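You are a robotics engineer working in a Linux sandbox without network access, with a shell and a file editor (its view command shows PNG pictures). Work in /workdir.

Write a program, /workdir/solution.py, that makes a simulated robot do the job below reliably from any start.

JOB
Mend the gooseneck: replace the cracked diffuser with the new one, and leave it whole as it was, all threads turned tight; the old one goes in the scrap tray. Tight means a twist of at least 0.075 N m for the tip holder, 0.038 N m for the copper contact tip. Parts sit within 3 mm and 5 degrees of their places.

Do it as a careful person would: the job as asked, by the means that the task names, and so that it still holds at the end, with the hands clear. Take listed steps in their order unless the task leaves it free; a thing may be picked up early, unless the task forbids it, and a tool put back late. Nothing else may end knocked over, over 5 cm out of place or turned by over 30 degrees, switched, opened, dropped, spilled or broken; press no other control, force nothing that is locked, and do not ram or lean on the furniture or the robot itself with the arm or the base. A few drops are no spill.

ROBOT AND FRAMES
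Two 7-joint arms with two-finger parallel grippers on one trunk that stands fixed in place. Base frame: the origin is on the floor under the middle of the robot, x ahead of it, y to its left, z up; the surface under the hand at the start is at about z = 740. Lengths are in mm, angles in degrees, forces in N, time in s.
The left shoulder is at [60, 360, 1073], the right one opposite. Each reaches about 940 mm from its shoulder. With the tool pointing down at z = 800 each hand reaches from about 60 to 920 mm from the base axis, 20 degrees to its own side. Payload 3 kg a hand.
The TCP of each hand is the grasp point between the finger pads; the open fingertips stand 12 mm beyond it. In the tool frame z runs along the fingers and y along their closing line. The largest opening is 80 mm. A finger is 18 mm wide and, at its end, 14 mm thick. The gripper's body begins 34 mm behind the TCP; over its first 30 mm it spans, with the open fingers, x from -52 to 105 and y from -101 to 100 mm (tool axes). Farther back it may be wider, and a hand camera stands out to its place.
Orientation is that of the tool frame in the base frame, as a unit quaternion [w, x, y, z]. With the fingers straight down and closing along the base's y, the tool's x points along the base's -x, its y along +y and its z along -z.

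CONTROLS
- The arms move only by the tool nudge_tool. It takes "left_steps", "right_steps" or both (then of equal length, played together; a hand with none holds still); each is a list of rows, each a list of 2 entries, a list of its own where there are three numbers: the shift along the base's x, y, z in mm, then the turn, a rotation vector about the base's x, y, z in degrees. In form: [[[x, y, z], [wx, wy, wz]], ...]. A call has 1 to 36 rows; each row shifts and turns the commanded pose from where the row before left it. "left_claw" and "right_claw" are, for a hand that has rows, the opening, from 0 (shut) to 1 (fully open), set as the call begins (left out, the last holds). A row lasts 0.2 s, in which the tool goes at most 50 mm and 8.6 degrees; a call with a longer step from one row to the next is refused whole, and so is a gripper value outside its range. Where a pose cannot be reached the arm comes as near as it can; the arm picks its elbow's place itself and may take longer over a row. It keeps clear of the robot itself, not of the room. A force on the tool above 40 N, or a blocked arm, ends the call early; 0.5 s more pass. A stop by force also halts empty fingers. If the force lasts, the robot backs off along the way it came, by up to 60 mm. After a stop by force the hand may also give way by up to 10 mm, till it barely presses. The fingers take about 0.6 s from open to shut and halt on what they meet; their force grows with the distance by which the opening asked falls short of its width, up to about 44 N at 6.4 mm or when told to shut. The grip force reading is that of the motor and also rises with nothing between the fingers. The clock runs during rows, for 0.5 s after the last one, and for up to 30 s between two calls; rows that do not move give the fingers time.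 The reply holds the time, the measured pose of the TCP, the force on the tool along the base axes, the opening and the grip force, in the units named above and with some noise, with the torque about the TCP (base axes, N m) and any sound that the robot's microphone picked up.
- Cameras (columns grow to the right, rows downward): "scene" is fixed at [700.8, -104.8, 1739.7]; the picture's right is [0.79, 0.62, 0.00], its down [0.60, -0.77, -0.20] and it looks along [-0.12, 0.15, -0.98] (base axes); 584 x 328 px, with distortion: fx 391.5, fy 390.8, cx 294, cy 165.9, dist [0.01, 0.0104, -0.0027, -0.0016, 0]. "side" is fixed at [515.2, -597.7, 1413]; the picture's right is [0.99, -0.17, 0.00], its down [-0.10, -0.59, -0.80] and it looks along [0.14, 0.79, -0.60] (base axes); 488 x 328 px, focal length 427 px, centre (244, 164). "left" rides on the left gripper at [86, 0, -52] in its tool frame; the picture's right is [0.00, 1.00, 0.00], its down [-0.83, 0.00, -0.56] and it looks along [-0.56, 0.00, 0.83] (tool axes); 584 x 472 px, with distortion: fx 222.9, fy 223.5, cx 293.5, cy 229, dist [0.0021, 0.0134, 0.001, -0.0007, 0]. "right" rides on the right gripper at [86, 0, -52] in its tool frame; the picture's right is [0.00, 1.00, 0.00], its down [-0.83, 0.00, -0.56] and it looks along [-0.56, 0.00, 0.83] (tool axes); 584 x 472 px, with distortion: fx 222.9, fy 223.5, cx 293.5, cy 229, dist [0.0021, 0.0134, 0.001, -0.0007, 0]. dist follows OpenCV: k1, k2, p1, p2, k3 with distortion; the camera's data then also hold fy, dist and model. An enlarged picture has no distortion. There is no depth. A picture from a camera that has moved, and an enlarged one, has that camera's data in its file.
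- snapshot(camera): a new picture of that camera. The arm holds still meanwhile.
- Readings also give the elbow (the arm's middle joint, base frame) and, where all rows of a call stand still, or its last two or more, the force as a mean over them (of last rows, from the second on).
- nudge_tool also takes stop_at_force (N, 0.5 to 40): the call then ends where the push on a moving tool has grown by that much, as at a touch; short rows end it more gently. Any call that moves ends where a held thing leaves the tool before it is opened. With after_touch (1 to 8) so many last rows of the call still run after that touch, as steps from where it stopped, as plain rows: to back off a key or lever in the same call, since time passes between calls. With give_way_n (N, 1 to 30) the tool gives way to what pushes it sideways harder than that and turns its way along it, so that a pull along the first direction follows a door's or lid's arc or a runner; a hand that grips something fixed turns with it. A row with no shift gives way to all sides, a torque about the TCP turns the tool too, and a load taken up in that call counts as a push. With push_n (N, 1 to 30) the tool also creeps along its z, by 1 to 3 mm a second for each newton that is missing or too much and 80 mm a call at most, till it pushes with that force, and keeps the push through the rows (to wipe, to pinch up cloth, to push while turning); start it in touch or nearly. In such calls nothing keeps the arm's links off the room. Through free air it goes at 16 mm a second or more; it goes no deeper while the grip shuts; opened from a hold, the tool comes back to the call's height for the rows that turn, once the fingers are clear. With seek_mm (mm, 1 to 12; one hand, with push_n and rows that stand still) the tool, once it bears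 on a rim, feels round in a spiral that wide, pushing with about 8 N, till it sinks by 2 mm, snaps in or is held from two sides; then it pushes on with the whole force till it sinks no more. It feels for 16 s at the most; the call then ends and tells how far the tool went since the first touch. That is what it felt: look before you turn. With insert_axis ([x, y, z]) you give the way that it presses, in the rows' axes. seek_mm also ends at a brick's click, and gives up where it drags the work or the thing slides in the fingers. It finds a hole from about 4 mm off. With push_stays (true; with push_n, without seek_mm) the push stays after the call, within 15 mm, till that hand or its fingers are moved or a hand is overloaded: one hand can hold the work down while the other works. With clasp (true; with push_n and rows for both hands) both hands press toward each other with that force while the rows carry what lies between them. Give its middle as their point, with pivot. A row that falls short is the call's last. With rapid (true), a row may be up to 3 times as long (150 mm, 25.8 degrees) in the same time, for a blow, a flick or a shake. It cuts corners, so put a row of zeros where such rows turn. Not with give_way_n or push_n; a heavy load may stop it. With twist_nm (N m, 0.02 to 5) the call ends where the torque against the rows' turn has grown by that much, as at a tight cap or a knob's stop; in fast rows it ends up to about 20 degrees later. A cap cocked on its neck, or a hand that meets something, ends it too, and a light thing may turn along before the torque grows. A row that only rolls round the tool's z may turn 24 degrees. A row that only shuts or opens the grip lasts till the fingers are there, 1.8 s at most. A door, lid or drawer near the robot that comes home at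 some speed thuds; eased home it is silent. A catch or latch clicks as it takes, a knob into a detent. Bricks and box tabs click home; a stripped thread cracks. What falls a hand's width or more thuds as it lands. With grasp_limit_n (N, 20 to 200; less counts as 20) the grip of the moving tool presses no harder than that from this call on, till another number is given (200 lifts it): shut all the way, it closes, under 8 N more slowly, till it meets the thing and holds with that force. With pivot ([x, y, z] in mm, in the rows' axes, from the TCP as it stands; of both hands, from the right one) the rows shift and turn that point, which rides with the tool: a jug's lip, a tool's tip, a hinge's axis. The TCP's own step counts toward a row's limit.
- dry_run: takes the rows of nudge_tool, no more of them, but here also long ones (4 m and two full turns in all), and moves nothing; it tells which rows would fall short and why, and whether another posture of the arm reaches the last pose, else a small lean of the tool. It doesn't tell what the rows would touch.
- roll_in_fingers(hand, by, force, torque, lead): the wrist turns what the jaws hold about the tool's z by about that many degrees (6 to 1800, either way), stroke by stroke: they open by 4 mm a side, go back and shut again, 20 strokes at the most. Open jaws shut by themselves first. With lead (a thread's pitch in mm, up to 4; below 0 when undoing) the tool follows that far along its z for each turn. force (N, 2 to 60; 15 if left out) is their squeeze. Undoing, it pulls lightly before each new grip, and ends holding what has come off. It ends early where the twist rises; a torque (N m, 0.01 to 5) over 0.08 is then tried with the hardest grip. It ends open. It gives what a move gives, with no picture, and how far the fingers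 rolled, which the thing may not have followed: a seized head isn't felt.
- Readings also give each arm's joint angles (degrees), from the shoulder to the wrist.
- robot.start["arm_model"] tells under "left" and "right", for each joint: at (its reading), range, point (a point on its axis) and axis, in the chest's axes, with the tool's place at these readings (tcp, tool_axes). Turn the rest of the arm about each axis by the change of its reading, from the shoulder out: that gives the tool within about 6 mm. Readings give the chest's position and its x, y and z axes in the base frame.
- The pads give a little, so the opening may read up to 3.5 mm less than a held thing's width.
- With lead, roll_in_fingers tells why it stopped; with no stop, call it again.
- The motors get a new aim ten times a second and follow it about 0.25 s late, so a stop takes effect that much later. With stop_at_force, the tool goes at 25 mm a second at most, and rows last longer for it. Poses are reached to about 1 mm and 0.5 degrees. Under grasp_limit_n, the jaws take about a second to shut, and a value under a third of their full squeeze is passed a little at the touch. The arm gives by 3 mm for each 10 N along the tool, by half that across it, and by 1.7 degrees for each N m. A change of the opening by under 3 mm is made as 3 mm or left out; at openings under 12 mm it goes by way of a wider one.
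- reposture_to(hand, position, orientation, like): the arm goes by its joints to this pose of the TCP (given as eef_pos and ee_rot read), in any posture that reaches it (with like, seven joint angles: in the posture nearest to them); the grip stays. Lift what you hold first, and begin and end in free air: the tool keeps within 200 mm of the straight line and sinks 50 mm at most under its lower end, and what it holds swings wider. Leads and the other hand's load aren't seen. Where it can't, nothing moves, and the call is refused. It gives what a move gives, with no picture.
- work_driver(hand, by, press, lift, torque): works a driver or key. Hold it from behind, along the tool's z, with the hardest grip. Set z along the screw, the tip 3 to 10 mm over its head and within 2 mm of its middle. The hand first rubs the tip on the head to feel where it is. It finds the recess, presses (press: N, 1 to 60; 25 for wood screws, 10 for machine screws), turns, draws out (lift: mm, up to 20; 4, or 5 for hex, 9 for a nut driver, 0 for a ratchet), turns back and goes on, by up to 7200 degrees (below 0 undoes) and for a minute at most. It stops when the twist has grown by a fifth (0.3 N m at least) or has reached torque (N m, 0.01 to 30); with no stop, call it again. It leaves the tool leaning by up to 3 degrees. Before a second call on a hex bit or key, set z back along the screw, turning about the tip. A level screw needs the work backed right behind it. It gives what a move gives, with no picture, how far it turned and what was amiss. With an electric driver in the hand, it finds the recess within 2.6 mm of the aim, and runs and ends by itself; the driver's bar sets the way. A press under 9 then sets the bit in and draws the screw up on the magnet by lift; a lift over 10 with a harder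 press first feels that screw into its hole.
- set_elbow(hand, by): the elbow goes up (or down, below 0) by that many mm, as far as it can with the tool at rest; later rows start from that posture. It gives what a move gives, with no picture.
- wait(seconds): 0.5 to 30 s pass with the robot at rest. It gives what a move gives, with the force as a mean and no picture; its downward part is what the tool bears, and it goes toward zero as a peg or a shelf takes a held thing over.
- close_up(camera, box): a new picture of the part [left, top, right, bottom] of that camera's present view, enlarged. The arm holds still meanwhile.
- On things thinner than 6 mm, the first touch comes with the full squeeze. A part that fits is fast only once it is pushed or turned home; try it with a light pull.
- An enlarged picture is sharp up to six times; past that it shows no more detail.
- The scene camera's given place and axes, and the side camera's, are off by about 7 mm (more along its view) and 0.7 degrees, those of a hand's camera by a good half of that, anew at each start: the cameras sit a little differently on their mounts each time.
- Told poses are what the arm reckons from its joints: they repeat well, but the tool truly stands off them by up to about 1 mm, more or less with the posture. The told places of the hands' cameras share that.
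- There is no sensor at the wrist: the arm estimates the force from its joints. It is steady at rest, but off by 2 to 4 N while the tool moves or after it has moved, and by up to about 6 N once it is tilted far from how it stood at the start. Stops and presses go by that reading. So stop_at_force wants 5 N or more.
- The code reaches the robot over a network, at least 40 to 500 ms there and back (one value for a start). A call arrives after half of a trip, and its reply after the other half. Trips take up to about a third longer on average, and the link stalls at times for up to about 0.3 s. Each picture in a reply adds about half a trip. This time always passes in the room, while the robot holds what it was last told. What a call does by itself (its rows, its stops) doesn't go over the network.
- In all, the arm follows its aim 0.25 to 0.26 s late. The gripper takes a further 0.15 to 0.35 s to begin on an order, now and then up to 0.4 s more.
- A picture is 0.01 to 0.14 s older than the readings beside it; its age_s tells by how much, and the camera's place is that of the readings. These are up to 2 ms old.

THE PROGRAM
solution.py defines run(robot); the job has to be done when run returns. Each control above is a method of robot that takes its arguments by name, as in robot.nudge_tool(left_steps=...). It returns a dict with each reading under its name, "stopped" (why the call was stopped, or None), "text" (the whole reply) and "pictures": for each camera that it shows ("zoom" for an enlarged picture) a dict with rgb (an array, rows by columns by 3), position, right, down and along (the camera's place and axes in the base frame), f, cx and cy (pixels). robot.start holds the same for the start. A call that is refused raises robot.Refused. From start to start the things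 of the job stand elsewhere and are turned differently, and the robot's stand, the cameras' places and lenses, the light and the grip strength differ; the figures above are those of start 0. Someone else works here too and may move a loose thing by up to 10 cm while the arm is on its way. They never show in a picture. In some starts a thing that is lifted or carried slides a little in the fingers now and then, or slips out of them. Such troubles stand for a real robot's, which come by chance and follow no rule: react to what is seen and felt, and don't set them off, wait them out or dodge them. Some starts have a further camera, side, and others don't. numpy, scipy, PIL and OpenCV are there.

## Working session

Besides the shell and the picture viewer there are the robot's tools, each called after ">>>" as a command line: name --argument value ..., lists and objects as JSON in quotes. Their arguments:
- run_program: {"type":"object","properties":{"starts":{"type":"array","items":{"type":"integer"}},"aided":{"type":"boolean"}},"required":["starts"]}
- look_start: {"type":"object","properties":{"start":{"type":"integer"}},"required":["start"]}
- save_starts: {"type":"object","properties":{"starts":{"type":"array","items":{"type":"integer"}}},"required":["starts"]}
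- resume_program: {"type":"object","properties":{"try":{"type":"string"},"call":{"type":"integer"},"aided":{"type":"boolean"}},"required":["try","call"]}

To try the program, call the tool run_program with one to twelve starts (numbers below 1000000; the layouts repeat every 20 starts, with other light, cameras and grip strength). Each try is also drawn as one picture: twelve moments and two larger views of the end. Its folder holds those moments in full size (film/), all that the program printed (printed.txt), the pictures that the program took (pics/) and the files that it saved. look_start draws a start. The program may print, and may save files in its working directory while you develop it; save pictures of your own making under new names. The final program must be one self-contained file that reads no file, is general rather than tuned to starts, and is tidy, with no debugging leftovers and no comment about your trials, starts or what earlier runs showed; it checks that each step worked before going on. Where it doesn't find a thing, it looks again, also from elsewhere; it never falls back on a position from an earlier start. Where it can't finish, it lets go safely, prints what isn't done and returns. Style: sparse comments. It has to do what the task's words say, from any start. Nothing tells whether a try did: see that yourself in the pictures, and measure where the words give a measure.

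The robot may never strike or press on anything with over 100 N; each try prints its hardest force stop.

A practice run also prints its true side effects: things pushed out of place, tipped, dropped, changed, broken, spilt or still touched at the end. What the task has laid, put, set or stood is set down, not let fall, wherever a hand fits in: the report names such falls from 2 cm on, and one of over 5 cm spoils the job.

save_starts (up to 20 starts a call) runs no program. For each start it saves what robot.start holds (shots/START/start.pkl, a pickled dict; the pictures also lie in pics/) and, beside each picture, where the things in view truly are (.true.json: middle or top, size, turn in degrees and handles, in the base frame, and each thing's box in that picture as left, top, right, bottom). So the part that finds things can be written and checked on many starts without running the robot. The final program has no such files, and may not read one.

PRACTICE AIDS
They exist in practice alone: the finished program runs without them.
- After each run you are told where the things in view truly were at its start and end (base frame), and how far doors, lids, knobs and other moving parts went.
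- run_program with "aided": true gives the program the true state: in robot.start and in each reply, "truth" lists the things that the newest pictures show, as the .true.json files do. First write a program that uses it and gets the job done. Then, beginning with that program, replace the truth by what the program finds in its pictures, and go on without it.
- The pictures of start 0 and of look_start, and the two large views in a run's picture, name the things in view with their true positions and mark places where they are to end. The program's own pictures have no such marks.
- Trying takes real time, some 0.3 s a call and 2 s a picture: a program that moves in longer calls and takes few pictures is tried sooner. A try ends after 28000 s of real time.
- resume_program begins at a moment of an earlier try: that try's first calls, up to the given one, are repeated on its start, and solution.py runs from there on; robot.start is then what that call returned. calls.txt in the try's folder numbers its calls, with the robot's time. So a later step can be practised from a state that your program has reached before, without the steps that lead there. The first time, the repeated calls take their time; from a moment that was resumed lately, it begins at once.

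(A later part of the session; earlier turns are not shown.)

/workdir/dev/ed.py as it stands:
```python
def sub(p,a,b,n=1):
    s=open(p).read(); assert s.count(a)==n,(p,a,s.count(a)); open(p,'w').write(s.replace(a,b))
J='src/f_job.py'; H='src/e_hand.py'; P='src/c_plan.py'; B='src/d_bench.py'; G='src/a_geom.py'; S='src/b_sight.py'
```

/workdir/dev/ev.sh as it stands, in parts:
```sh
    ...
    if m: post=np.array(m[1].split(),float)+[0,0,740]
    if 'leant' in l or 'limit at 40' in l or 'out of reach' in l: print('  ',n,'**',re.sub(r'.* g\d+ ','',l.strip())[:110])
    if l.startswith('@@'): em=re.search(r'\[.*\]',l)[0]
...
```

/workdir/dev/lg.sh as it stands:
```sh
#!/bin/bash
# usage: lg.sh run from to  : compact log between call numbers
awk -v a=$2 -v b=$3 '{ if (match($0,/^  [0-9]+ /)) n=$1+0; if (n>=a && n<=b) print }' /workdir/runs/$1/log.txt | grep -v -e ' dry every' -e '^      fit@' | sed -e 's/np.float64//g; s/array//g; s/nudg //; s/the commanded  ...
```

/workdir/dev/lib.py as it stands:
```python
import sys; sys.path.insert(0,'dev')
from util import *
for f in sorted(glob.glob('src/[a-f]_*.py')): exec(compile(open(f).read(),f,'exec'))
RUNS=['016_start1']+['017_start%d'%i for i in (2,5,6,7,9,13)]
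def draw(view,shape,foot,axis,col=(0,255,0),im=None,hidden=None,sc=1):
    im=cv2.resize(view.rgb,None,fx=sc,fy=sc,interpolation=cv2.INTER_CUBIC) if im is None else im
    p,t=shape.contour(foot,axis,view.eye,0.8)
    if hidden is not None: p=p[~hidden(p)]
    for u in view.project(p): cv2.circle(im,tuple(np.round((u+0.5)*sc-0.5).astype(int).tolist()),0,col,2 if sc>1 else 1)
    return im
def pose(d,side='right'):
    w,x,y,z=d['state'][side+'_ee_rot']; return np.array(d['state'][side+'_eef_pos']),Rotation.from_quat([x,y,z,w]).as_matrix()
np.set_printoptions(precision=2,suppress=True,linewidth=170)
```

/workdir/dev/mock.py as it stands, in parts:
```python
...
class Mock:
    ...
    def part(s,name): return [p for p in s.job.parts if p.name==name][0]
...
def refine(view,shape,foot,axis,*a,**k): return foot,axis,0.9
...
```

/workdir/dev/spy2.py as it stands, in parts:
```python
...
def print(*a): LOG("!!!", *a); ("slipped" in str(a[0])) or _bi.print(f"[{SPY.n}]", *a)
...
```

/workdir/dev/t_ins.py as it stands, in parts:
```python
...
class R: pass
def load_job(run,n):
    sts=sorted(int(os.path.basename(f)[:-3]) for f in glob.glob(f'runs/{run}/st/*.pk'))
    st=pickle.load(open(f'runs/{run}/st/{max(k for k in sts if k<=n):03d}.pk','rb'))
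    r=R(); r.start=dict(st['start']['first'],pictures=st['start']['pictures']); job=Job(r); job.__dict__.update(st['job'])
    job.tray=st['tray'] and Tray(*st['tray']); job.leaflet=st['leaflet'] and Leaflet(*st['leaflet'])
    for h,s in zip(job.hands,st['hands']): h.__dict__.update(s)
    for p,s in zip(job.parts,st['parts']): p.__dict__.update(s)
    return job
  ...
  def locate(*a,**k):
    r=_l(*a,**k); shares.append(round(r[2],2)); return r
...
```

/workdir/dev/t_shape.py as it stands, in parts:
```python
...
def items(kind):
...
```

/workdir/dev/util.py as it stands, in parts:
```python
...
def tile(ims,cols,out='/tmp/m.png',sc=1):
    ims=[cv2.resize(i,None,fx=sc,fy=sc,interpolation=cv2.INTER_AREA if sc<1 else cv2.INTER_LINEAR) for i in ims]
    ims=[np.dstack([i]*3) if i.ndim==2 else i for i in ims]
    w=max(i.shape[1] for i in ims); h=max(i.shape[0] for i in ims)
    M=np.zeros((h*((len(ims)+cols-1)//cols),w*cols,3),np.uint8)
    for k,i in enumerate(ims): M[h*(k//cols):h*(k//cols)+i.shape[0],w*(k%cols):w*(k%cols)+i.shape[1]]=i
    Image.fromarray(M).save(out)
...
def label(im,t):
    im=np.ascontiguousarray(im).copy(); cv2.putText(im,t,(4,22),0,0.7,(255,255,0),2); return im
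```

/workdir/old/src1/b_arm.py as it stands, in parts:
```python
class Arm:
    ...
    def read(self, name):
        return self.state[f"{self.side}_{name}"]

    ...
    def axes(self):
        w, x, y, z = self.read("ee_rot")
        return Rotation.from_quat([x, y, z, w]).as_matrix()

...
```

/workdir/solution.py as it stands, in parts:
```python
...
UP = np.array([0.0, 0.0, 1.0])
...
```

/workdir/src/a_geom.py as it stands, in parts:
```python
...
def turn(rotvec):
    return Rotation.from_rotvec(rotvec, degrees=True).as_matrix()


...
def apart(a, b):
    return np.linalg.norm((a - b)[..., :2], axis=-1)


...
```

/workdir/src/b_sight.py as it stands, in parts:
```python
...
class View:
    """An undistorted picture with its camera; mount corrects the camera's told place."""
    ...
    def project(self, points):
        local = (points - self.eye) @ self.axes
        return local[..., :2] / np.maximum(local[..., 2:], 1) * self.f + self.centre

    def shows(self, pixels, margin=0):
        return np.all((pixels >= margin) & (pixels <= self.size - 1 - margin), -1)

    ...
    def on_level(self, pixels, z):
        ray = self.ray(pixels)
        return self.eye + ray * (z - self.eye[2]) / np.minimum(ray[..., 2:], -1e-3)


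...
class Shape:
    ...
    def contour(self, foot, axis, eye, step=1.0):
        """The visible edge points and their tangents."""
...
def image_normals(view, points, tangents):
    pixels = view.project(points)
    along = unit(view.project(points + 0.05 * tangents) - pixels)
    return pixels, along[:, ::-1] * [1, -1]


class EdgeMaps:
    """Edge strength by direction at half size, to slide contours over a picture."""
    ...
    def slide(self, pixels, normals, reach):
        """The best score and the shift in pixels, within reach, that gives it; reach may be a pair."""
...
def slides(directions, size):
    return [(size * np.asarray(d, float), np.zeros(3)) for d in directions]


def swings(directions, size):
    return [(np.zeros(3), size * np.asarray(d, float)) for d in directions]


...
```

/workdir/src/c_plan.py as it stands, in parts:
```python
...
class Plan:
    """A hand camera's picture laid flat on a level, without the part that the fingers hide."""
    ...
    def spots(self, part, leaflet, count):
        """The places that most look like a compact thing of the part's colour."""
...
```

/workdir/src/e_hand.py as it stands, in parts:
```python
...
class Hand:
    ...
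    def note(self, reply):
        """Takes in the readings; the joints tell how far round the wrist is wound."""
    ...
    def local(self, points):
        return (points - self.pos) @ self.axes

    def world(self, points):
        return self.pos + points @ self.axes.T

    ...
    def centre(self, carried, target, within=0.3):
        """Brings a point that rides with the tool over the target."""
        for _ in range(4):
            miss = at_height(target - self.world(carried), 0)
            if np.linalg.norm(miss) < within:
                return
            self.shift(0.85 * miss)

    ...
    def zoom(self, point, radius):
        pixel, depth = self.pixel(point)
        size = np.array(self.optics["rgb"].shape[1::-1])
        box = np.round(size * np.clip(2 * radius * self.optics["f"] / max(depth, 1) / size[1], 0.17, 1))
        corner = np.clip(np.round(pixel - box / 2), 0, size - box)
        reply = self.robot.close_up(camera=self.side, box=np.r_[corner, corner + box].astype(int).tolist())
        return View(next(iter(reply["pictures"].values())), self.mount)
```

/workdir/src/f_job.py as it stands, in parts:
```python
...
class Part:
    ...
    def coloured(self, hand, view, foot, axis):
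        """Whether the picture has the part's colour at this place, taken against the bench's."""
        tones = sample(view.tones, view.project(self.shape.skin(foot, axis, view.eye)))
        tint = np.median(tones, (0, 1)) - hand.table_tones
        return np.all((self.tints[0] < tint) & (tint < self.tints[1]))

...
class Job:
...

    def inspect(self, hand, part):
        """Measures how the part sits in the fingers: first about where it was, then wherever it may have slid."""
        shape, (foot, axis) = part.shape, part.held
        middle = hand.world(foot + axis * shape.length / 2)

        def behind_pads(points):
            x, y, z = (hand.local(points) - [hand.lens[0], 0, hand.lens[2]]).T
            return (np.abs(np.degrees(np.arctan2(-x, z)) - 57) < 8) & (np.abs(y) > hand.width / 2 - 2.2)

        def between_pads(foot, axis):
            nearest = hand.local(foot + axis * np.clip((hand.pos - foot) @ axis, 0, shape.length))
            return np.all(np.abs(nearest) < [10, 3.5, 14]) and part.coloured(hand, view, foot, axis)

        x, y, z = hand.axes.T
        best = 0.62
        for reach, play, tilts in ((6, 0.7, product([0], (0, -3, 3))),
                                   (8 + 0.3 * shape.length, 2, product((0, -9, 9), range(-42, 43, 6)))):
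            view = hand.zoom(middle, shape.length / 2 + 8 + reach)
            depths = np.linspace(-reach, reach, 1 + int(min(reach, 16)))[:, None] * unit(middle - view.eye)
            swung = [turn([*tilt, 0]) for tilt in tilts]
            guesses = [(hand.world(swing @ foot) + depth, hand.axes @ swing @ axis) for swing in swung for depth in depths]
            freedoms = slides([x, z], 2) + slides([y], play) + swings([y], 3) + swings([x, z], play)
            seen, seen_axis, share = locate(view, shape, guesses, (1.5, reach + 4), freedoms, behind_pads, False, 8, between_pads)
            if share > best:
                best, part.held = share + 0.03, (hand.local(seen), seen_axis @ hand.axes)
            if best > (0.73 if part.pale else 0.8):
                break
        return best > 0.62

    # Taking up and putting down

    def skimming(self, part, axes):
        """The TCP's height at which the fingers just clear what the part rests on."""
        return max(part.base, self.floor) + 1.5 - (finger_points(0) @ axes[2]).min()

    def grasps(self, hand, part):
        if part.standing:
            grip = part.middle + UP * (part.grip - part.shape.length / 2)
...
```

```bash
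cd /workdir; cat > dev/t_ins2.py <<'E'
exec(open('dev/t_ins.py').read().split("if __name__")[0])
ims=[]
for a in sys.argv[1:]:
    run,n,name=a.split(':'); n=int(n); job=load_job(run,n); d=pk(glob.glob(f'runs/{run}/d/{n:03d}_*.pk')[0]); hand=job.hands[d['cam']=='left']; hand.note(d['state'])
    v=View(d['pic'],hand.mount); hand.zoom=lambda *a:v; part=getattr(job,name); T=d['T'][{'nozzle':'copper gas nozzle'}.get(part.name,part.name)]
    c=hand.local(np.array(T['centre'],float)); foot=c+UP*(9 if name=='holder' else part.shape.length/2); print(a,'true foot',foot,'tilt',T['tilt'],'w',hand.width)
    def behind_pads(points):
        x, y, z = (hand.local(points) - [hand.lens[0], 0, hand.lens[2]]).T
        return (np.abs(np.degrees(np.arctan2(-x, z)) - 57) < 8) & (np.abs(y) > hand.width / 2 - 2.2)
    x,y,z=hand.axes.T; fr=slides([x,z],2)+slides([y],2)+swings([y],3)+swings([x,z],2)
    f,ax,sh=refine(v,part.shape,hand.world(foot),-z,fr,behind_pads); print('   refined',hand.local(f),ax@hand.axes,sh,part.coloured(hand,v,f,ax))
    p,t=part.shape.contour(f,ax,v.eye,0.7); k=~behind_pads(p); print('   slide score',EdgeMaps(v).slide(*image_normals(v,p[k],t[k]),2),k.mean())
    ims.append(label(draw(v,part.shape,f,ax,hidden=behind_pads),a[-12:]))
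tile(ims,3,sc=0.8)
E
python dev/t_ins2.py 030_start57:112:old 030_start57:116:old 030_start56:188:new 030_start56:192:new 022_start37:75:holder 022_start38:79:nozzle
```

```text
030_start57:112:old true foot [-1.84  0.05 29.35] tilt 1 w 17.7
   refined [-0.91  0.75 30.04] [ 0.01 -0.01 -1.  ] 0.8994953184392196 True
   slide score (0.5300764230581431, array([0., 0.])) 0.5909090909090909
030_start57:116:old true foot [-1.22  0.24 28.75] tilt 1 w 17.7
   refined [-1.13  0.05 29.5 ] [ 0.01 -0.01 -1.  ] 0.8623818938525925 True
   slide score (0.5871547612928807, array([0., 0.])) 0.6045454545454545
030_start56:188:new true foot [-0.71  0.   33.35] tilt 1 w 16.2
   refined [-1.27  0.04 33.99] [-0.01  0.01 -1.  ] 0.877750687646613 True
   slide score (0.5992020783600984, array([0., 0.])) 0.5973451327433629
030_start56:192:new true foot [-1.39  0.26 33.15] tilt 1 w 16.2
   refined [-1.12 -0.12 33.42] [-0.01  0.01 -1.  ] 0.8404243242494945 True
   slide score (0.6328205917820786, array([0., 0.])) 0.584070796460177
022_start37:75:holder true foot [ 1.23  0.34 36.  ] tilt 1 w 8.6
   refined [ 0.97  0.51 35.66] [-0.03  0.01 -1.  ] 0.8983384738536699 True
   slide score (0.7391308254665798, array([0., 0.])) 0.6053811659192825
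022_start38:79:nozzle true foot [ 0.42  1.36 89.5 ] tilt 2 w 21.1
   refined [ 1.39  3.63 89.38] [-0.03 -0.04 -1.  ] 0.9250192745642923 True
   slide score (0.7446102348268798, array([0., 0.])) 0.7718253968253969
```

View /tmp/m.png

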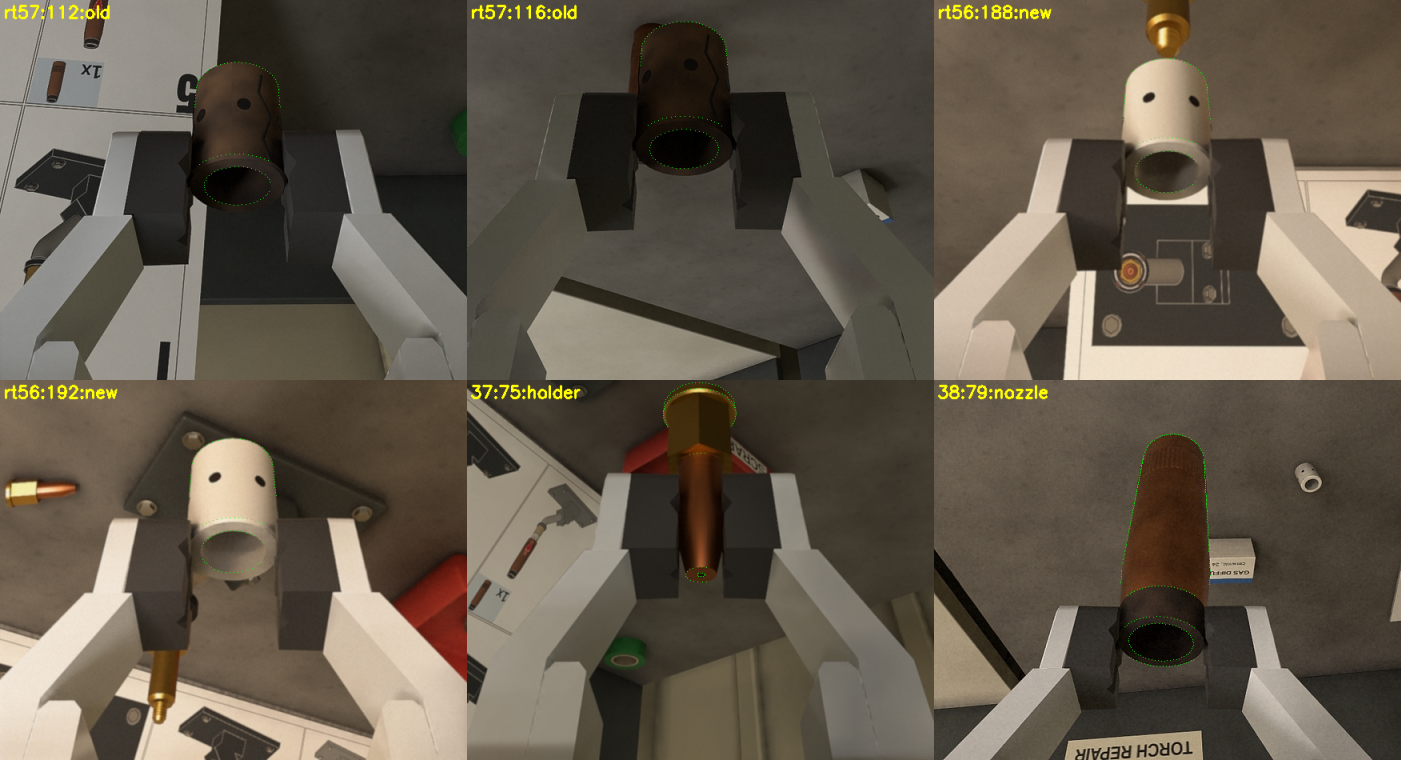

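```bash
cd /workdir; python - <<'E'
import sys; sys.path.insert(0,'dev')
from ed import *
s=open(J).read(); a=s.index('    def inspect('); b=s.index('    # Taking up and putting down')
open(J,'w').write(s[:a]+'''    def inspect(self, hand, part):
        """Measures how the part sits in the fingers: first about where it was, then wherever it may have slid."""
        shape, (foot, axis) = part.shape, part.held

        def behind_pads(points):
            x, y, z = (hand.local(points) - [hand.lens[0], 0, hand.lens[2]]).T
            return (np.abs(np.degrees(np.arctan2(-x, z)) - 57) < 8) & (np.abs(y) > hand.width / 2 - 2.2)

        def between_pads(foot, axis):
            core = hand.local(foot + np.linspace(0, shape.length, 40)[:, None] * axis)
            return np.any(np.all(np.abs(core) < [12, 3.5, 14], 1))

        def possible(foot, axis):
            return between_pads(foot, axis) and part.coloured(hand, view, foot, axis)

        x, y, z = hand.axes.T
        best, far = 0.62, int(20 + 0.3 * shape.length)
        near_by = product((0, -3, 3), (0, -3, 3), (0, -3, 3))
        all_over = product(range(-42, 43, 7), (0, -6, 6), range(-8, far, 4))
        for margin, play, changes in ((14, 0.7, near_by), (far, 2, all_over)):
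            view = hand.zoom(hand.world(foot + axis * shape.length / 2), shape.length / 2 + margin)
            swung = [(turn([0, tilt, 0]), [dx, 0, dz]) for tilt, dx, dz in changes]
            guesses = [(hand.world(swing @ (foot + slid)), hand.axes @ swing @ axis) for swing, slid in swung]
            freedoms = slides([x, z], 2) + slides([y], play) + swings([y], 3) + swings([x, z], play)
            seen, seen_axis, share = locate(view, shape, [guess for guess in guesses if between_pads(*guess)] or guesses,
                                            (1 + play, 3), freedoms, behind_pads, False, 8, possible)
            if share > best:
                best, part.held = share + 0.03, (hand.local(seen), seen_axis @ hand.axes)
            if best > (0.73 if part.pale else 0.8):
                break
        return best > 0.62

'''+s[b:])
E
(OMP_NUM_THREADS=1 timeout 560 python dev/t_ins.py '022*' '026*' '030*' > /tmp/ins_after.txt 2>&1); cat /tmp/ins_after.txt
```

```text
022_start36 155 tip holder True [0.94] err 2.5 [-0.57  0.25 15.66] [-0.57  0.25 15.68] 0.2s
022_start38 51 nozzle True [0.46, 0.75] err 8.0 [-27.65   4.88  89.97] [-0.8   0.   58.09] 0.9s
026_start40 113 cracked diffuser True [0.89] err 2.9 [-1.34 -1.12 15.98] [-1.35 -1.11 15.98] 0.2s
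026_start42 159 new diffuser True [0.48, 0.9] err 12.1 [20.46 -0.44  6.91] [ 4.58 -0.66 15.3 ] 0.6s
026_start42 165 new diffuser True [0.5, 0.63] err 5.2 [ 7.45  0.5  17.46] [ 4.26 -0.54 14.98] 0.5s
026_start45 217 tip holder True [0.84] err 6.3 [-22.01   0.4   13.58] [-21.82   0.54  13.43] 0.2s
030_start52 124 cracked diffuser True [0.63, 0.65] err 2.6 [ 1.15 -0.58 -8.58] [-0.83  0.   -7.57] 0.6s
nozzle [0.46 0.76 0.87 0.89 0.9  0.93]
cracked diffuser [0.   0.57 0.8  0.85 0.88 0.92]
new diffuser [0.36 0.72 0.75 0.77 0.79 0.97]
tip holder [0.   0.87 0.89 0.91 0.92 0.97]
```

```bash
cd /workdir; OMP_NUM_THREADS=1 python dev/t_ins.py '026_start42' '026_start45' 022_start38 030_start52 >/dev/null; dev/lg.sh 026_start42 150 168 200
```

```text
 150 t330 r [790.8, -61.8, 763.5] y109.8 p14.9 F[1.4, 0.2, 1.0] w42.9 g0 
 151 t331 r [790.9, -61.7, 763.7] y109.8 p14.9 F[1.3, 0.3, 1.1] w42.9 g0 
 152 t332 r force=8.0 [790.5, -61.2, 756.5] y109.8 p14.9 F[0.7, -0.3, 1.4] w42.9 g0 
 153 t334 r _claw=0.0 [790.3, -61.2, 756.3] y109.8 p14.9 F[0.8, -0.2, 1.3] w17.1 g38 
 154 t336 r [791.0, -61.1, 776.0] y109.8 p14.9 F[0.3, -1.3, -1.7] w17.1 g38 
 155 t337 r [791.0, -60.7, 932.8] y109.8 p14.9 F[-1.0, -0.6, -0.1] w17.1 g38 
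 156 t342 r [660.4, -60.1, 930.8] y0.2 p0.0 F[0.4, 0.7, 0.0] w17.1 g38 
 HELD new diffuser True [ 3.99 -0.47 15.36] lean 15.1 foot-post [ -4.42 -0.51 174.94] TRUE [659.0, -60.0, 926.0] tilt 15
 158 t343 r force=8.0 [660.9, -59.5, 912.9] y-0.5 p15.1 F[1.7, -0.3, 2.0] w17.1 g38 
 HELD new diffuser True [ 4.58 -0.66 15.3 ] lean 15.4 foot-post [ -0.39 -0.2 156.44] TRUE [660.0, -60.0, 908.0] tilt 0
 160 t344 r [661.5, -58.4, 912.6] y-0.5 p14.9 F[1.6, -0.5, 1.6] w17.1 g38 
 161 t345 r [661.0, -59.6, 912.7] y-0.5 p14.9 F[1.8, -0.2, 1.5] w17.1 g38 
 162 t346 r [661.0, -59.5, 912.7] y-0.5 p14.9 F[1.8, -0.2, 1.5] w17.1 g38 
 163 t347 r [661.6, -58.6, 912.5] y-0.5 p14.9 F[1.5, -0.5, 1.6] w17.1 g38 
 164 t348 r force=7.0 [661.4, -58.8, 898.1] y-0.5 p14.9 F[1.3, 0.3, 2.3] w17.1 g38 
 HELD new diffuser True [ 4.26 -0.54 14.98] lean 15.3 foot-post [ 0.3 0.62 142.03] TRUE [661.0, -59.0, 894.0] tilt 0
 166 t349 r [661.5, -58.9, 898.4] y-0.5 p14.9 F[1.5, 0.2, 2.3] w17.1 g38 
 167 t350 r [661.1, -59.8, 898.4] y-0.5 p14.9 F[1.4, 0.2, 2.0] w17.1 g38 
 168 t351 r [661.0, -59.8, 898.3] y-0.5 p14.9 F[1.3, 0.3, 2.0] w17.1 g38 
```

View /tmp/m.png

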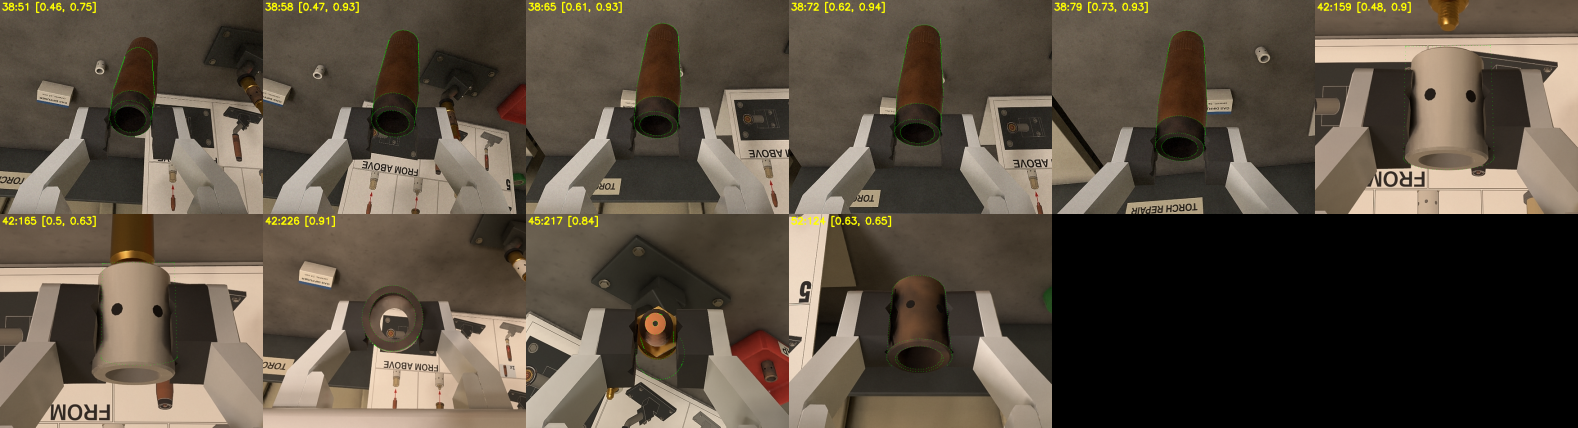

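```bash
cd /workdir; python - <<'E'
import sys; sys.path.insert(0,'dev')
from ed import *
sub(J,'''        near_by = product((0, -3, 3), (0, -3, 3), (0, -3, 3))
        all_over = product(range(-42, 43, 7), (0, -6, 6), range(-8, far, 4))
''','''        near_by = product([0], (0, -3, 3), (0, -3, 3), (0, -3, 3))
        all_over = product((0, -6, 6), range(-42, 43, 7), (0, -6, 6), range(-8, far, 4))
''')
sub(J,'''[(turn([0, tilt, 0]), [dx, 0, dz]) for tilt, dx, dz in changes]''','''[(turn([skew, tilt, 0]), [dx, 0, dz]) for skew, tilt, dx, dz in changes]''')
E
OMP_NUM_THREADS=1 python dev/t_ins.py '022_start3[78]' '030_start5[267]' 
cat > dev/t_spots.py <<'E'
# for each wide picture taken while a part was lost: rank of the true place among the spots
exec(open('dev/t_ins.py').read().split("if __name__")[0])
TN={'nozzle':'copper gas nozzle'}; ranks={}
for run in sorted(sum([[os.path.basename(x) for x in glob.glob(f'runs/{p}')] for p in sys.argv[1:]],[])):
    job=None; seen=set()
    for f in sorted(glob.glob(f'runs/{run}/d/*_left.pk')+glob.glob(f'runs/{run}/d/*_right.pk'),key=lambda f:int(os.path.basename(f).split('_')[0])):
        n=int(os.path.basename(f).split('_')[0])
        if n<40: continue
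        job=job or load_job(run,n); d=pk(f); hand=job.hands[d['cam']=='left']; v=View(d['pic'],hand.mount)
        for part in job.parts:
            T=d['T'].get(TN.get(part.name,part.name))
            if not T: continue
            c=np.array(T['centre'],float); px=v.project(c)
            if c[2]>775 or not v.shows(px,15) or px[1]>v.centre[1]+0.2*v.f or apart(c,v.eye)>330: continue
            key=(part.name,*(c//5),*(v.eye//30))
            if key in seen: continue
            seen.add(key)
            sp=Plan(v,job.floor+part.shape.radius).spots(part,job.leaflet,16); e=apart(sp,v.on_level(px,job.floor+part.shape.radius)) if len(sp) else np.array([99])
            r=int(np.argmax(e<25)) if e.min()<25 else 99; ranks.setdefault(part.name,[]).append(r)
            if r>6: print(run,n,part.name,r,(c-job.post).round(),T['tilt'],(v.eye-job.post).round())
for k,v in ranks.items(): print(k,len(v),np.histogram(v,[0,1,2,3,5,7,17,100])[0])
E
OMP_NUM_THREADS=1 timeout 500 python dev/t_spots.py '030*' '026*' | tail -60
```

```text
030_start52 124 cracked diffuser True [0.63, 0.65] err 2.6 [ 1.15 -0.58 -8.58] [-0.83  0.   -7.57] 1.1s
nozzle [0.46 0.54 0.62 0.89 0.89 0.93]
tip holder [0.   0.   0.   0.89 0.92 0.94]
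cracked diffuser [0.   0.   0.   0.32 0.78 0.89]
new diffuser [0.36 0.36 0.51 0.74 0.77 0.83]
026_start42 137 cracked diffuser 99 [ 18. 268. 756.] 0 [ -42.  274. 1062.]
026_start44 295 tip holder 99 [ 222. -688.    8.] 98 [  23. -775. 1157.]
026_start46 213 nozzle 99 [ -57. -211.  753.] 90 [-102.  -29. 1146.]
026_start48 47 new diffuser 99 [ 145. -146.  752.] 0 [-161. -214. 1079.]
026_start49 323 new diffuser 99 [-129. -209.  752.] 0 [ 103. -214. 1147.]
026_start49 330 new diffuser 99 [-129. -209.  752.] 0 [-102.   12. 1152.]
026_start49 384 new diffuser 99 [-129. -209.  752.] 0 [ 107. -207. 1147.]
030_start52 49 new diffuser 99 [  87. -121.  752.] 0 [-156. -231. 1083.]
030_start53 78 new diffuser 9 [-162. -142.  752.] 0 [-122. -108. 1153.]
030_start53 99 cracked diffuser 9 [ 39. 186. 752.] 0 [ -60.  263. 1147.]
030_start53 123 tip holder 99 [-19. -53. 749.] 0 [ 138.  199. 1147.]
030_start53 141 new diffuser 99 [-162. -142.  752.] 0 [-101.   18. 1147.]
030_start53 162 cracked diffuser 8 [ 40. 185. 752.] 0 [ -61.  225. 1146.]
030_start53 186 tip holder 99 [-19. -53. 749.] 0 [ 134.  149. 1146.]
030_start53 300 new diffuser 99 [-162. -142.  752.] 0 [-100.   18. 1051.]
030_start53 342 new diffuser 13 [-162. -142.  752.] 0 [ -95.  -31. 1146.]
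030_start54 49 new diffuser 99 [  58. -145.  752.] 0 [-186. -214. 1074.]
030_start57 268 new diffuser 99 [-46. -92. 752.] 0 [  26.  147. 1147.]
030_start57 276 new diffuser 14 [-46. -92. 752.] 0 [  63.   15. 1147.]
030_start57 285 new diffuser 7 [-46. -92. 752.] 0 [ -94.  -29. 1147.]
030_start57 607 new diffuser 99 [-46. -92. 752.] 0 [  24.  139. 1146.]
030_start57 614 new diffuser 11 [-46. -92. 752.] 0 [  60.    5. 1147.]
030_start58 56 nozzle 99 [  87. -142.  753.] 90 [-174. -187. 1143.]
030_start59 114 new diffuser 9 [-154. -247.  752.] 0 [-193. -182. 1158.]
030_start59 140 new diffuser 7 [-154. -247.  752.] 0 [ -90.   52. 1161.]
030_start59 164 new diffuser 10 [-154. -247.  752.] 0 [ -83.   43. 1160.]
030_start59 234 cracked diffuser 99 [  8. -10. 757.] 90 [  78.   70. 1161.]
030_start59 255 cracked diffuser 99 [  8. -10. 757.] 90 [ -60.  -93. 1161.]
030_start59 267 new diffuser 7 [-154. -247.  752.] 0 [-106.   10. 1161.]
030_start59 290 nozzle 99 [  34. -193.  753.] 90 [-128. -388. 1157.]
new diffuser 113 [62 18  7  4  3  9 10]
cracked diffuser 139 [23 18 34 45 14  2  3]
nozzle 46 [14 29  0  0  0  0  3]
tip holder 96 [34 50  7  2  0  0  3]
```

```bash
cd /workdir; sed -i "s/ or 'out of reach' in l: print/ or ('out of reach' in l and 'set_' not in l and ' dry ' not in l): print/" dev/ev.sh; for p in 022 026 030; do dev/ev.sh $p | grep -e real -e ==; done
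```

```text
== 022_start23
   45 slip nozzle real -> found 48 0.92 [ -1  -1 152] tilt 1
   66 slip nozzle real -> found 69 0.85 [-205  -79   13] tilt 90
   83 slip tip holder real -> found 87 0.72 [-292   80    8] tilt 97
== 022_start24
== 022_start28
== 022_start30
   137 slip tip holder real -> found 140 0.87 [-111 -170    8] tilt 98
== 022_start31
== 022_start32
== 022_start34
== 022_start35
== 022_start36
== 022_start37
   222 slip nozzle real -> found 224 0.86 [-143 -182   13] tilt 90
== 022_start38
   212 slip nozzle real -> found 215 0.88 [ -37 -302   13] tilt 90
== 022_start39
   175 slip new diffuser real -> found 178 0.71 [-253 -287   12] tilt 0
== 026_start40
== 026_start41
== 026_start42
== 026_start43
   123 slip new diffuser real -> found 126 0.81 [ -14 -188    9] tilt 90
== 026_start44
   88 slip tip holder real -> found 91 0.85 [-38 -17  18] tilt 118
== 026_start45
== 026_start46
== 026_start47
== 026_start48
== 026_start49
== 030_start44
   73 slip tip holder real -> found 79 0.87 [-66  59   8] tilt 97
== 030_start49
== 030_start50
== 030_start51
== 030_start52
== 030_start53
== 030_start54
   299 slip nozzle real -> found 302 0.92 [ -94 -249   13] tilt 90
   316 slip nozzle real -> found 319 0.92 [ -97 -254   13] tilt 90
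== 030_start55
== 030_start56
   254 slip tip holder real -> found 257 0.81 [ 56 -87   8] tilt 98
   298 slip tip holder real -> found 301 0.83 [  93 -133    8] tilt 97
   773 slip tip holder real -> found 776 0.82 [  67 -108    8] tilt 98
   857 slip nozzle real -> found 859 0.84 [ -54 -230   13] tilt 90
== 030_start57
   1355 slip nozzle real -> found 1362 0.89 [ -62 -347   13] tilt 90
== 030_start58
== 030_start59
```

```bash
cd /workdir; dev/lg.sh 030_start56 225 470 175 | grep -e REC.*True -e WAY -e HELD -e '!!!' -e '@@' -e TOUCH -e 'claw=0.0' | cut -c1-175
```

```text
 HELD new diffuser True [ 0.2 0.1 16.29] lean 0.4 foot-post [ -0.29 -0.04 175.01] TRUE [659.0, -60.0, 927.0] tilt 0
 HELD new diffuser True [ 0.35 0.01 16.62] lean 0.3 foot-post [ 0.13 0.1 156.08] TRUE [660.0, -60.0, 909.0] tilt 1
 HELD new diffuser True [-0.04 -0.09 16.71] lean 0.3 foot-post [ 0.42 0.1 141.59] TRUE [660.0, -60.0, 894.0] tilt 1
 REC new diffuser True 0.91  foot_h 114.4 TRUE [660.0, -59.0, 867.0] tilt 0
 REC tip holder True 0.82  foot_h 8.4 TRUE [721.0, -145.0, 748.0] tilt 98
 WAY right tip holder ((63.63), ([ 714.67, -136.58, 753.6 ]), 119.20, 0, (41.9), ([0., 0., 0.]))
 REC tip holder True 0.78  foot_h 8.4 TRUE [721.0, -145.0, 748.0] tilt 98
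 251 t466 r _claw=0.0 [715.0, -135.6, 753.6] y119.2 p0.2 F[0.2, -0.7, 2.3] w15.0 g45 
!!! the tip holder slipped out of the fingers
 REC tip holder True 0.81  foot_h 9.9 TRUE [716.0, -147.0, 748.0] tilt 98
 REC tip holder True 0.77  foot_h 9.4 TRUE [716.0, -147.0, 748.0] tilt 98
 WAY right tip holder ((73.34), ([ 710.48, -137.68, 755.62]), 111.51, 16, (41.9), ([0., 0., 0.]))
 REC tip holder True 0.81  foot_h 9.0 TRUE [716.0, -147.0, 748.0] tilt 98
 269 t494 r _claw=0.0 [712.0, -137.6, 755.7] y111.4 p15.9 F[-0.1, -1.0, 0.0] w15.0 g44 
 HELD tip holder True [19.66 -0.15 2.25] lean 114.2 foot-post [ 56.33 -153.95 207.52] TRUE [724.0, -212.0, 945.0] tilt 114
 WAY right tip holder ((7.08), ([ 734.39, -207.68, 757.69]), -80, (17.0), 32.7, ([0., 0., 0.]))
 278 t514 r force=6.0 [733.7, -207.3, 756.6] y-80.0 p17.0 F[1.9, 1.3, 1.0] w14.7 g45 row 21 : TOUCH; 
 REC tip holder True 0.82  foot_h 8.3 TRUE [734.0, -197.0, 748.0] tilt 98
 REC tip holder True 0.86  foot_h 9.3 TRUE [734.0, -197.0, 748.0] tilt 98
 WAY right tip holder ((43.94), ([ 735.05, -212.87, 756.55]), 98.62, 32, (41.9), ([0., 0., 0.]))
 REC tip holder True 0.89  foot_h 9.2 TRUE [734.0, -197.0, 748.0] tilt 98
 295 t540 r _claw=0.0 [735.9, -214.3, 759.1] y98.5 p32.3 F[-0.9, -1.5, 2.1] w8.4 g45 
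!!! the tip holder slipped out of the fingers
 REC tip holder True 0.83  foot_h 8.8 TRUE [753.0, -193.0, 748.0] tilt 97
 REC tip holder True 0.83  foot_h 8.3 TRUE [753.0, -193.0, 748.0] tilt 97
 WAY right tip holder ((42.58), ([ 742.89, -188.09, 756.55]), -30.24, 32, (41.9), ([0., 0., 0.]))
 REC tip holder True 0.85  foot_h 8.8 TRUE [753.0, -193.0, 748.0] tilt 97
 313 t568 r _claw=0.0 [744.6, -188.2, 756.6] y-30.1 p31.9 F[0.5, 1.0, 0.8] w14.8 g45 
@@ DROP tip holder [ 84.85 -129.54 192.9 ]
!!! the tip holder slipped out of the fingers
 REC tip holder True 0.85  foot_h 9.1 TRUE [752.0, -194.0, 748.0] tilt 96
 REC tip holder True 0.85  foot_h 7.9 TRUE [752.0, -194.0, 748.0] tilt 96
 WAY right tip holder ((62.89), ([ 742.45, -188.53, 753.6 ]), -30.15, 0, (41.9), ([0., 0., 0.]))
 REC tip holder True 0.86  foot_h 7.7 TRUE [752.0, -194.0, 748.0] tilt 96
 332 t595 r _claw=0.0 [744.5, -189.5, 753.2] y-30.0 p0.0 F[0.5, 0.1, 2.0] w14.8 g44 
 HELD tip holder True [-18.38 0.07 4.76] lean -94.5 foot-post [ 93.38 -146.8 205.02] TRUE [743.0, -208.0, 945.0] tilt 94
 WAY right tip holder ((-6.46), ([ 734.64, -207.8 , 753.98]), 90, (0.0), 32.6, ([0., 0., 0.]))
 341 t612 r force=6.0 [734.7, -208.4, 752.4] y89.8 p-0.2 F[-0.6, 0.2, 1.0] w13.2 g45 row 22 : TOUCH; 
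 REC tip holder True 0.77  foot_h 8.2 TRUE [739.0, -200.0, 748.0] tilt 96
 REC tip holder True 0.85  foot_h 7.4 TRUE [739.0, -200.0, 748.0] tilt 96
 WAY right tip holder ((63.03), ([ 737.1 , -210.16, 753.6 ]), 87.97, 0, (41.9), ([0., 0., 0.]))
 REC tip holder True 0.87  foot_h 7.9 TRUE [739.0, -200.0, 748.0] tilt 96
 354 t632 r _claw=0.0 [738.4, -209.4, 754.3] y88.2 p0.3 F[0.5, -0.5, 1.6] w14.7 g45 
 HELD tip holder True [-19.07 -0.12 7.82] lean -91.8 foot-post [ 94.11 -146.89 202.24] TRUE [744.0, -208.0, 943.0] tilt 91
 WAY right tip holder ((-6.46), ([ 734.63, -209.32, 755.75]), 90, (6.0), 32.7, ([0., 0., 0.]))
 363 t649 r force=6.0 [734.6, -210.4, 753.5] y90.4 p5.8 F[-0.4, 0.2, 0.7] w14.6 g46 row 22 : TOUCH; 
 REC tip holder True 0.77  foot_h 8.3 TRUE [735.0, -202.0, 748.0] tilt 97
 REC tip holder True 0.86  foot_h 7.4 TRUE [735.0, -202.0, 748.0] tilt 97
 WAY right tip holder ((63.69), ([ 733.6 , -211.94, 753.6 ]), 90.01, 0, (41.9), ([0., 0., 0.]))
 REC tip holder True 0.87  foot_h 8.2 TRUE [735.0, -202.0, 748.0] tilt 97
 376 t669 r _claw=0.0 [734.3, -211.4, 753.9] y90.1 p0.2 F[-0.8, -0.1, 1.4] w14.8 g45 
 HELD tip holder True [-19.22 0.31 6.18] lean -93.7 foot-post [ 94.33 -146.73 202.73] TRUE [744.0, -208.0, 943.0] tilt 93
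 WAY right tip holder ((-6.68), ([ 734.9 , -209.14, 754.76]), 90, (4.0), 32.8, ([0., 0., 0.]))
 385 t687 r force=6.0 [734.9, -209.9, 753.1] y90.3 p4.1 F[-0.7, -0.5, 1.5] w14.8 g44 row 22 : TOUCH; 
 REC tip holder True 0.77  foot_h 8.6 TRUE [735.0, -200.0, 748.0] tilt 97
 REC tip holder True 0.86  foot_h 7.4 TRUE [735.0, -200.0, 748.0] tilt 97
 WAY right tip holder ((63.42), ([ 733.61, -209.75, 753.6 ]), 90.16, 0, (41.9), ([0., 0., 0.]))
 REC tip holder True 0.85  foot_h 8.1 TRUE [735.0, -200.0, 748.0] tilt 97
 399 t708 r _claw=0.0 [734.4, -209.5, 753.9] y89.8 p0.2 F[0.7, -0.2, 0.3] w15.1 g45 
 HELD tip holder True [-19.42 0.27 6.21] lean -96.3 foot-post [ 94.54 -145.78 203.17] TRUE [744.0, -207.0, 943.0] tilt 96
 WAY right tip holder ((-6.85), ([ 734.69, -209.06, 755.71]), 90, (1.0), 33.0, ([0., 0., 0.]))
 408 t726 r force=6.0 [734.2, -208.9, 754.0] y90.0 p1.1 F[0.7, -0.9, 1.0] w14.8 g45 row 21 : TOUCH; 
 REC tip holder True 0.77  foot_h 8.4 TRUE [734.0, -199.0, 748.0] tilt 97
 REC tip holder True 0.86  foot_h 7.7 TRUE [734.0, -199.0, 748.0] tilt 97
 WAY right tip holder ((63.53), ([ 732.52, -209.29, 753.6 ]), 90.58, 0, (41.9), ([0., 0., 0.]))
 REC tip holder True 0.86  foot_h 8.1 TRUE [734.0, -199.0, 748.0] tilt 97
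 425 t749 r _claw=0.0 [732.9, -208.8, 753.9] y90.3 p0.1 F[-0.5, 0.6, 1.9] w14.6 g45 
 HELD tip holder True [-19.55 -0.01 6.66] lean -92.5 foot-post [ 94. -146.05 202.48] TRUE [744.0, -208.0, 943.0] tilt 92
 WAY right tip holder ((-6.82), ([ 734.54, -209.58, 754.81]), 90, (5.0), 32.8, ([0., 0., 0.]))
 434 t767 r force=6.0 [735.4, -209.0, 752.9] y90.2 p5.0 F[-0.3, -1.0, -0.8] w14.8 g45 row 22 : TOUCH; 
 REC tip holder True 0.78  foot_h 8.1 TRUE [736.0, -199.0, 748.0] tilt 97
 REC tip holder True 0.86  foot_h 7.8 TRUE [736.0, -199.0, 748.0] tilt 97
 WAY right tip holder ((63.20), ([ 734.4 , -208.74, 753.6 ]), 90.00, 0, (41.9), ([0., 0., 0.]))
 REC tip holder True 0.86  foot_h 8.2 TRUE [736.0, -199.0, 748.0] tilt 97
 449 t788 r _claw=0.0 [734.7, -207.6, 754.2] y90.2 p0.2 F[-1.0, -0.3, 1.9] w14.8 g45 
 HELD tip holder True [-18.9 0.13 6.29] lean -92.8 foot-post [ 94.14 -146.99 202.67] TRUE [744.0, -209.0, 944.0] tilt 92
 WAY right tip holder ((-6.82), ([ 734.68, -208.92, 754.58]), 90, (5.0), 32.8, ([0., 0., 0.]))
 458 t807 r force=6.0 [734.9, -208.5, 753.0] y90.1 p4.8 F[-0.5, -0.4, -0.7] w14.8 g45 row 22 : TOUCH; 
 REC tip holder True 0.76  foot_h 8.8 TRUE [735.0, -200.0, 748.0] tilt 97
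 REC tip holder True 0.87  foot_h 8.0 TRUE [735.0, -200.0, 748.0] tilt 97
 WAY right tip holder ((63.66), ([ 733.61, -209.39, 753.6 ]), 90.19, 0, (41.9), ([0., 0., 0.]))
 REC tip holder True 0.86  foot_h 8.1 TRUE [735.0, -200.0, 748.0] tilt 97
```

```bash
cd /workdir; dev/lg.sh 030_start56 286 299 200;  dev/lg.sh 030_start56 470 800 175 | grep -e WAY -e '!!!' -e '@@' | cut -c1-135 | tail -22
```

```text
 286 t530 r _claw=0.52 [735.5, -212.5, 1005.6] y98.7 p31.7 F[-0.8, -1.1, 0.1] w41.7 g0 
 287 t532 r [734.7, -212.8, 786.6] y98.5 p32.2 F[-1.4, -2.0, 0.0] w41.7 g0 
 REC tip holder True 0.89  foot_h 9.2 TRUE [734.0, -197.0, 748.0] tilt 98
 289 t534 r force=8.0 [736.2, -212.7, 764.5] y98.5 p32.1 F[-2.9, -1.4, 0.5] w41.7 g0 
 290 t535 r [736.3, -212.8, 764.7] y98.5 p32.1 F[-2.9, -1.5, 0.5] w41.7 g0 
 291 t536 r [735.3, -213.5, 764.7] y98.5 p32.1 F[-1.8, -0.7, 0.5] w41.7 g0 
 292 t536 r [735.6, -211.9, 764.7] y98.5 p32.1 F[-2.4, -0.9, -1.2] w41.7 g0 
 293 t537 r [735.6, -213.5, 764.6] y98.5 p32.1 F[-1.5, 0.0, -0.8] w41.7 g0 
 294 t538 r force=8.0 [735.2, -213.6, 757.1] y98.5 p32.1 F[-0.7, -0.9, -0.3] w41.7 g0 
 295 t540 r _claw=0.0 [735.9, -214.3, 759.1] y98.5 p32.3 F[-0.9, -1.5, 2.1] w8.4 g45 
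 296 t542 r [735.0, -213.7, 776.4] y98.5 p32.1 F[-1.0, -0.5, -2.1] w8.3 g46 
 297 t543 r [735.6, -212.9, 923.2] y98.4 p32.0 F[-1.0, -0.3, -1.6] w0.0 g33 row 5 : the held thing left the tool; 
 298 t545 wait r conds=0.5 [735.7, -212.9, 923.0] y98.5 p32.0 F[-2.0, -1.6, -1.4] w0.0 g33 
!!! the tip holder slipped out of the fingers
 299 t546 r [735.8, -212.7, 1005.2] y98.4 p32.0 F[-1.7, -0.1, -1.4] w0.0 g34 
 WAY right tip holder ((-6.33), ([ 734.73, -208.39, 753.7 ]), 90, (0.0), 32.8, ([0., 0., 0.]))
 WAY right tip holder ((63.59), ([ 733.01, -208.67, 753.6 ]), 90.28, 0, (41.9), ([0., 0., 0.]))
 WAY right tip holder ((-6.55), ([ 734.88, -207.85, 755.71]), 90, (1.0), 33.1, ([0., 0., 0.]))
!!! the tip holder is not to be had straight in the fingers
 WAY right tip holder ((73.30), ([ 733.95, -210.01, 755.62]), 89.84, 16, (41.9), ([0., 0., 0.]))
 WAY right tip holder ((-7.81), ([ 734.52, -207.54, 756.02]), 90, (18.0), 32.8, ([0., 0., 0.]))
 WAY right tip holder ((73.19), ([ 734.01, -208.27, 755.62]), 89.88, 16, (41.9), ([0., 0., 0.]))
 WAY right tip holder ((-7.59), ([ 734.73, -208.6 , 757.81]), 90, (16.0), 32.6, ([0., 0., 0.]))
 WAY right tip holder ((73.16), ([ 731.8 , -209.41, 755.62]), 91.17, 16, (41.9), ([0., 0., 0.]))
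 WAY right tip holder ((-7.93), ([ 734.63, -208.16, 757.2 ]), 90, (18.0), 32.8, ([0., 0., 0.]))
 WAY right tip holder ((72.93), ([ 733.72, -208.86, 755.62]), 89.79, 16, (41.9), ([0., 0., 0.]))
 WAY right tip holder ((-7.24), ([ 734.71, -207.71, 757.94]), 90, (17.0), 32.8, ([0., 0., 0.]))
 WAY right tip holder ((73.25), ([ 733.87, -208.5 , 755.62]), 90.25, 16, (41.9), ([0., 0., 0.]))
 WAY right tip holder ((-7.93), ([ 734.75, -207.39, 756.78]), 90, (18.0), 32.8, ([0., 0., 0.]))
 WAY right tip holder ((72.95), ([ 733.8 , -209.35, 755.62]), 90.11, 16, (41.9), ([0., 0., 0.]))
 WAY right tip holder ((-7.78), ([ 734.55, -207.91, 756.9 ]), 90, (16.0), 32.8, ([0., 0., 0.]))
 WAY right tip holder ((73.20), ([ 734.21, -209.84, 755.62]), 90.11, 16, (41.9), ([0., 0., 0.]))
 WAY right tip holder ((-7.75), ([ 734.59, -207.66, 757.71]), 90, (17.0), 32.8, ([0., 0., 0.]))
 WAY right tip holder ((73.17), ([ 733.49, -208.29, 755.62]), 89.83, 16, (41.9), ([0., 0., 0.]))
!!! the tip holder slipped out of the fingers
 WAY right tip holder ((43.83), ([ 736.48, -180.39, 756.55]), 129.57, 32, (41.9), ([0., 0., 0.]))
 WAY right tip holder ((-4.60), ([ 735.72, -224.25, 763.05]), -80, (-58.0), 26.3, ([0., 0., 0.]))
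```

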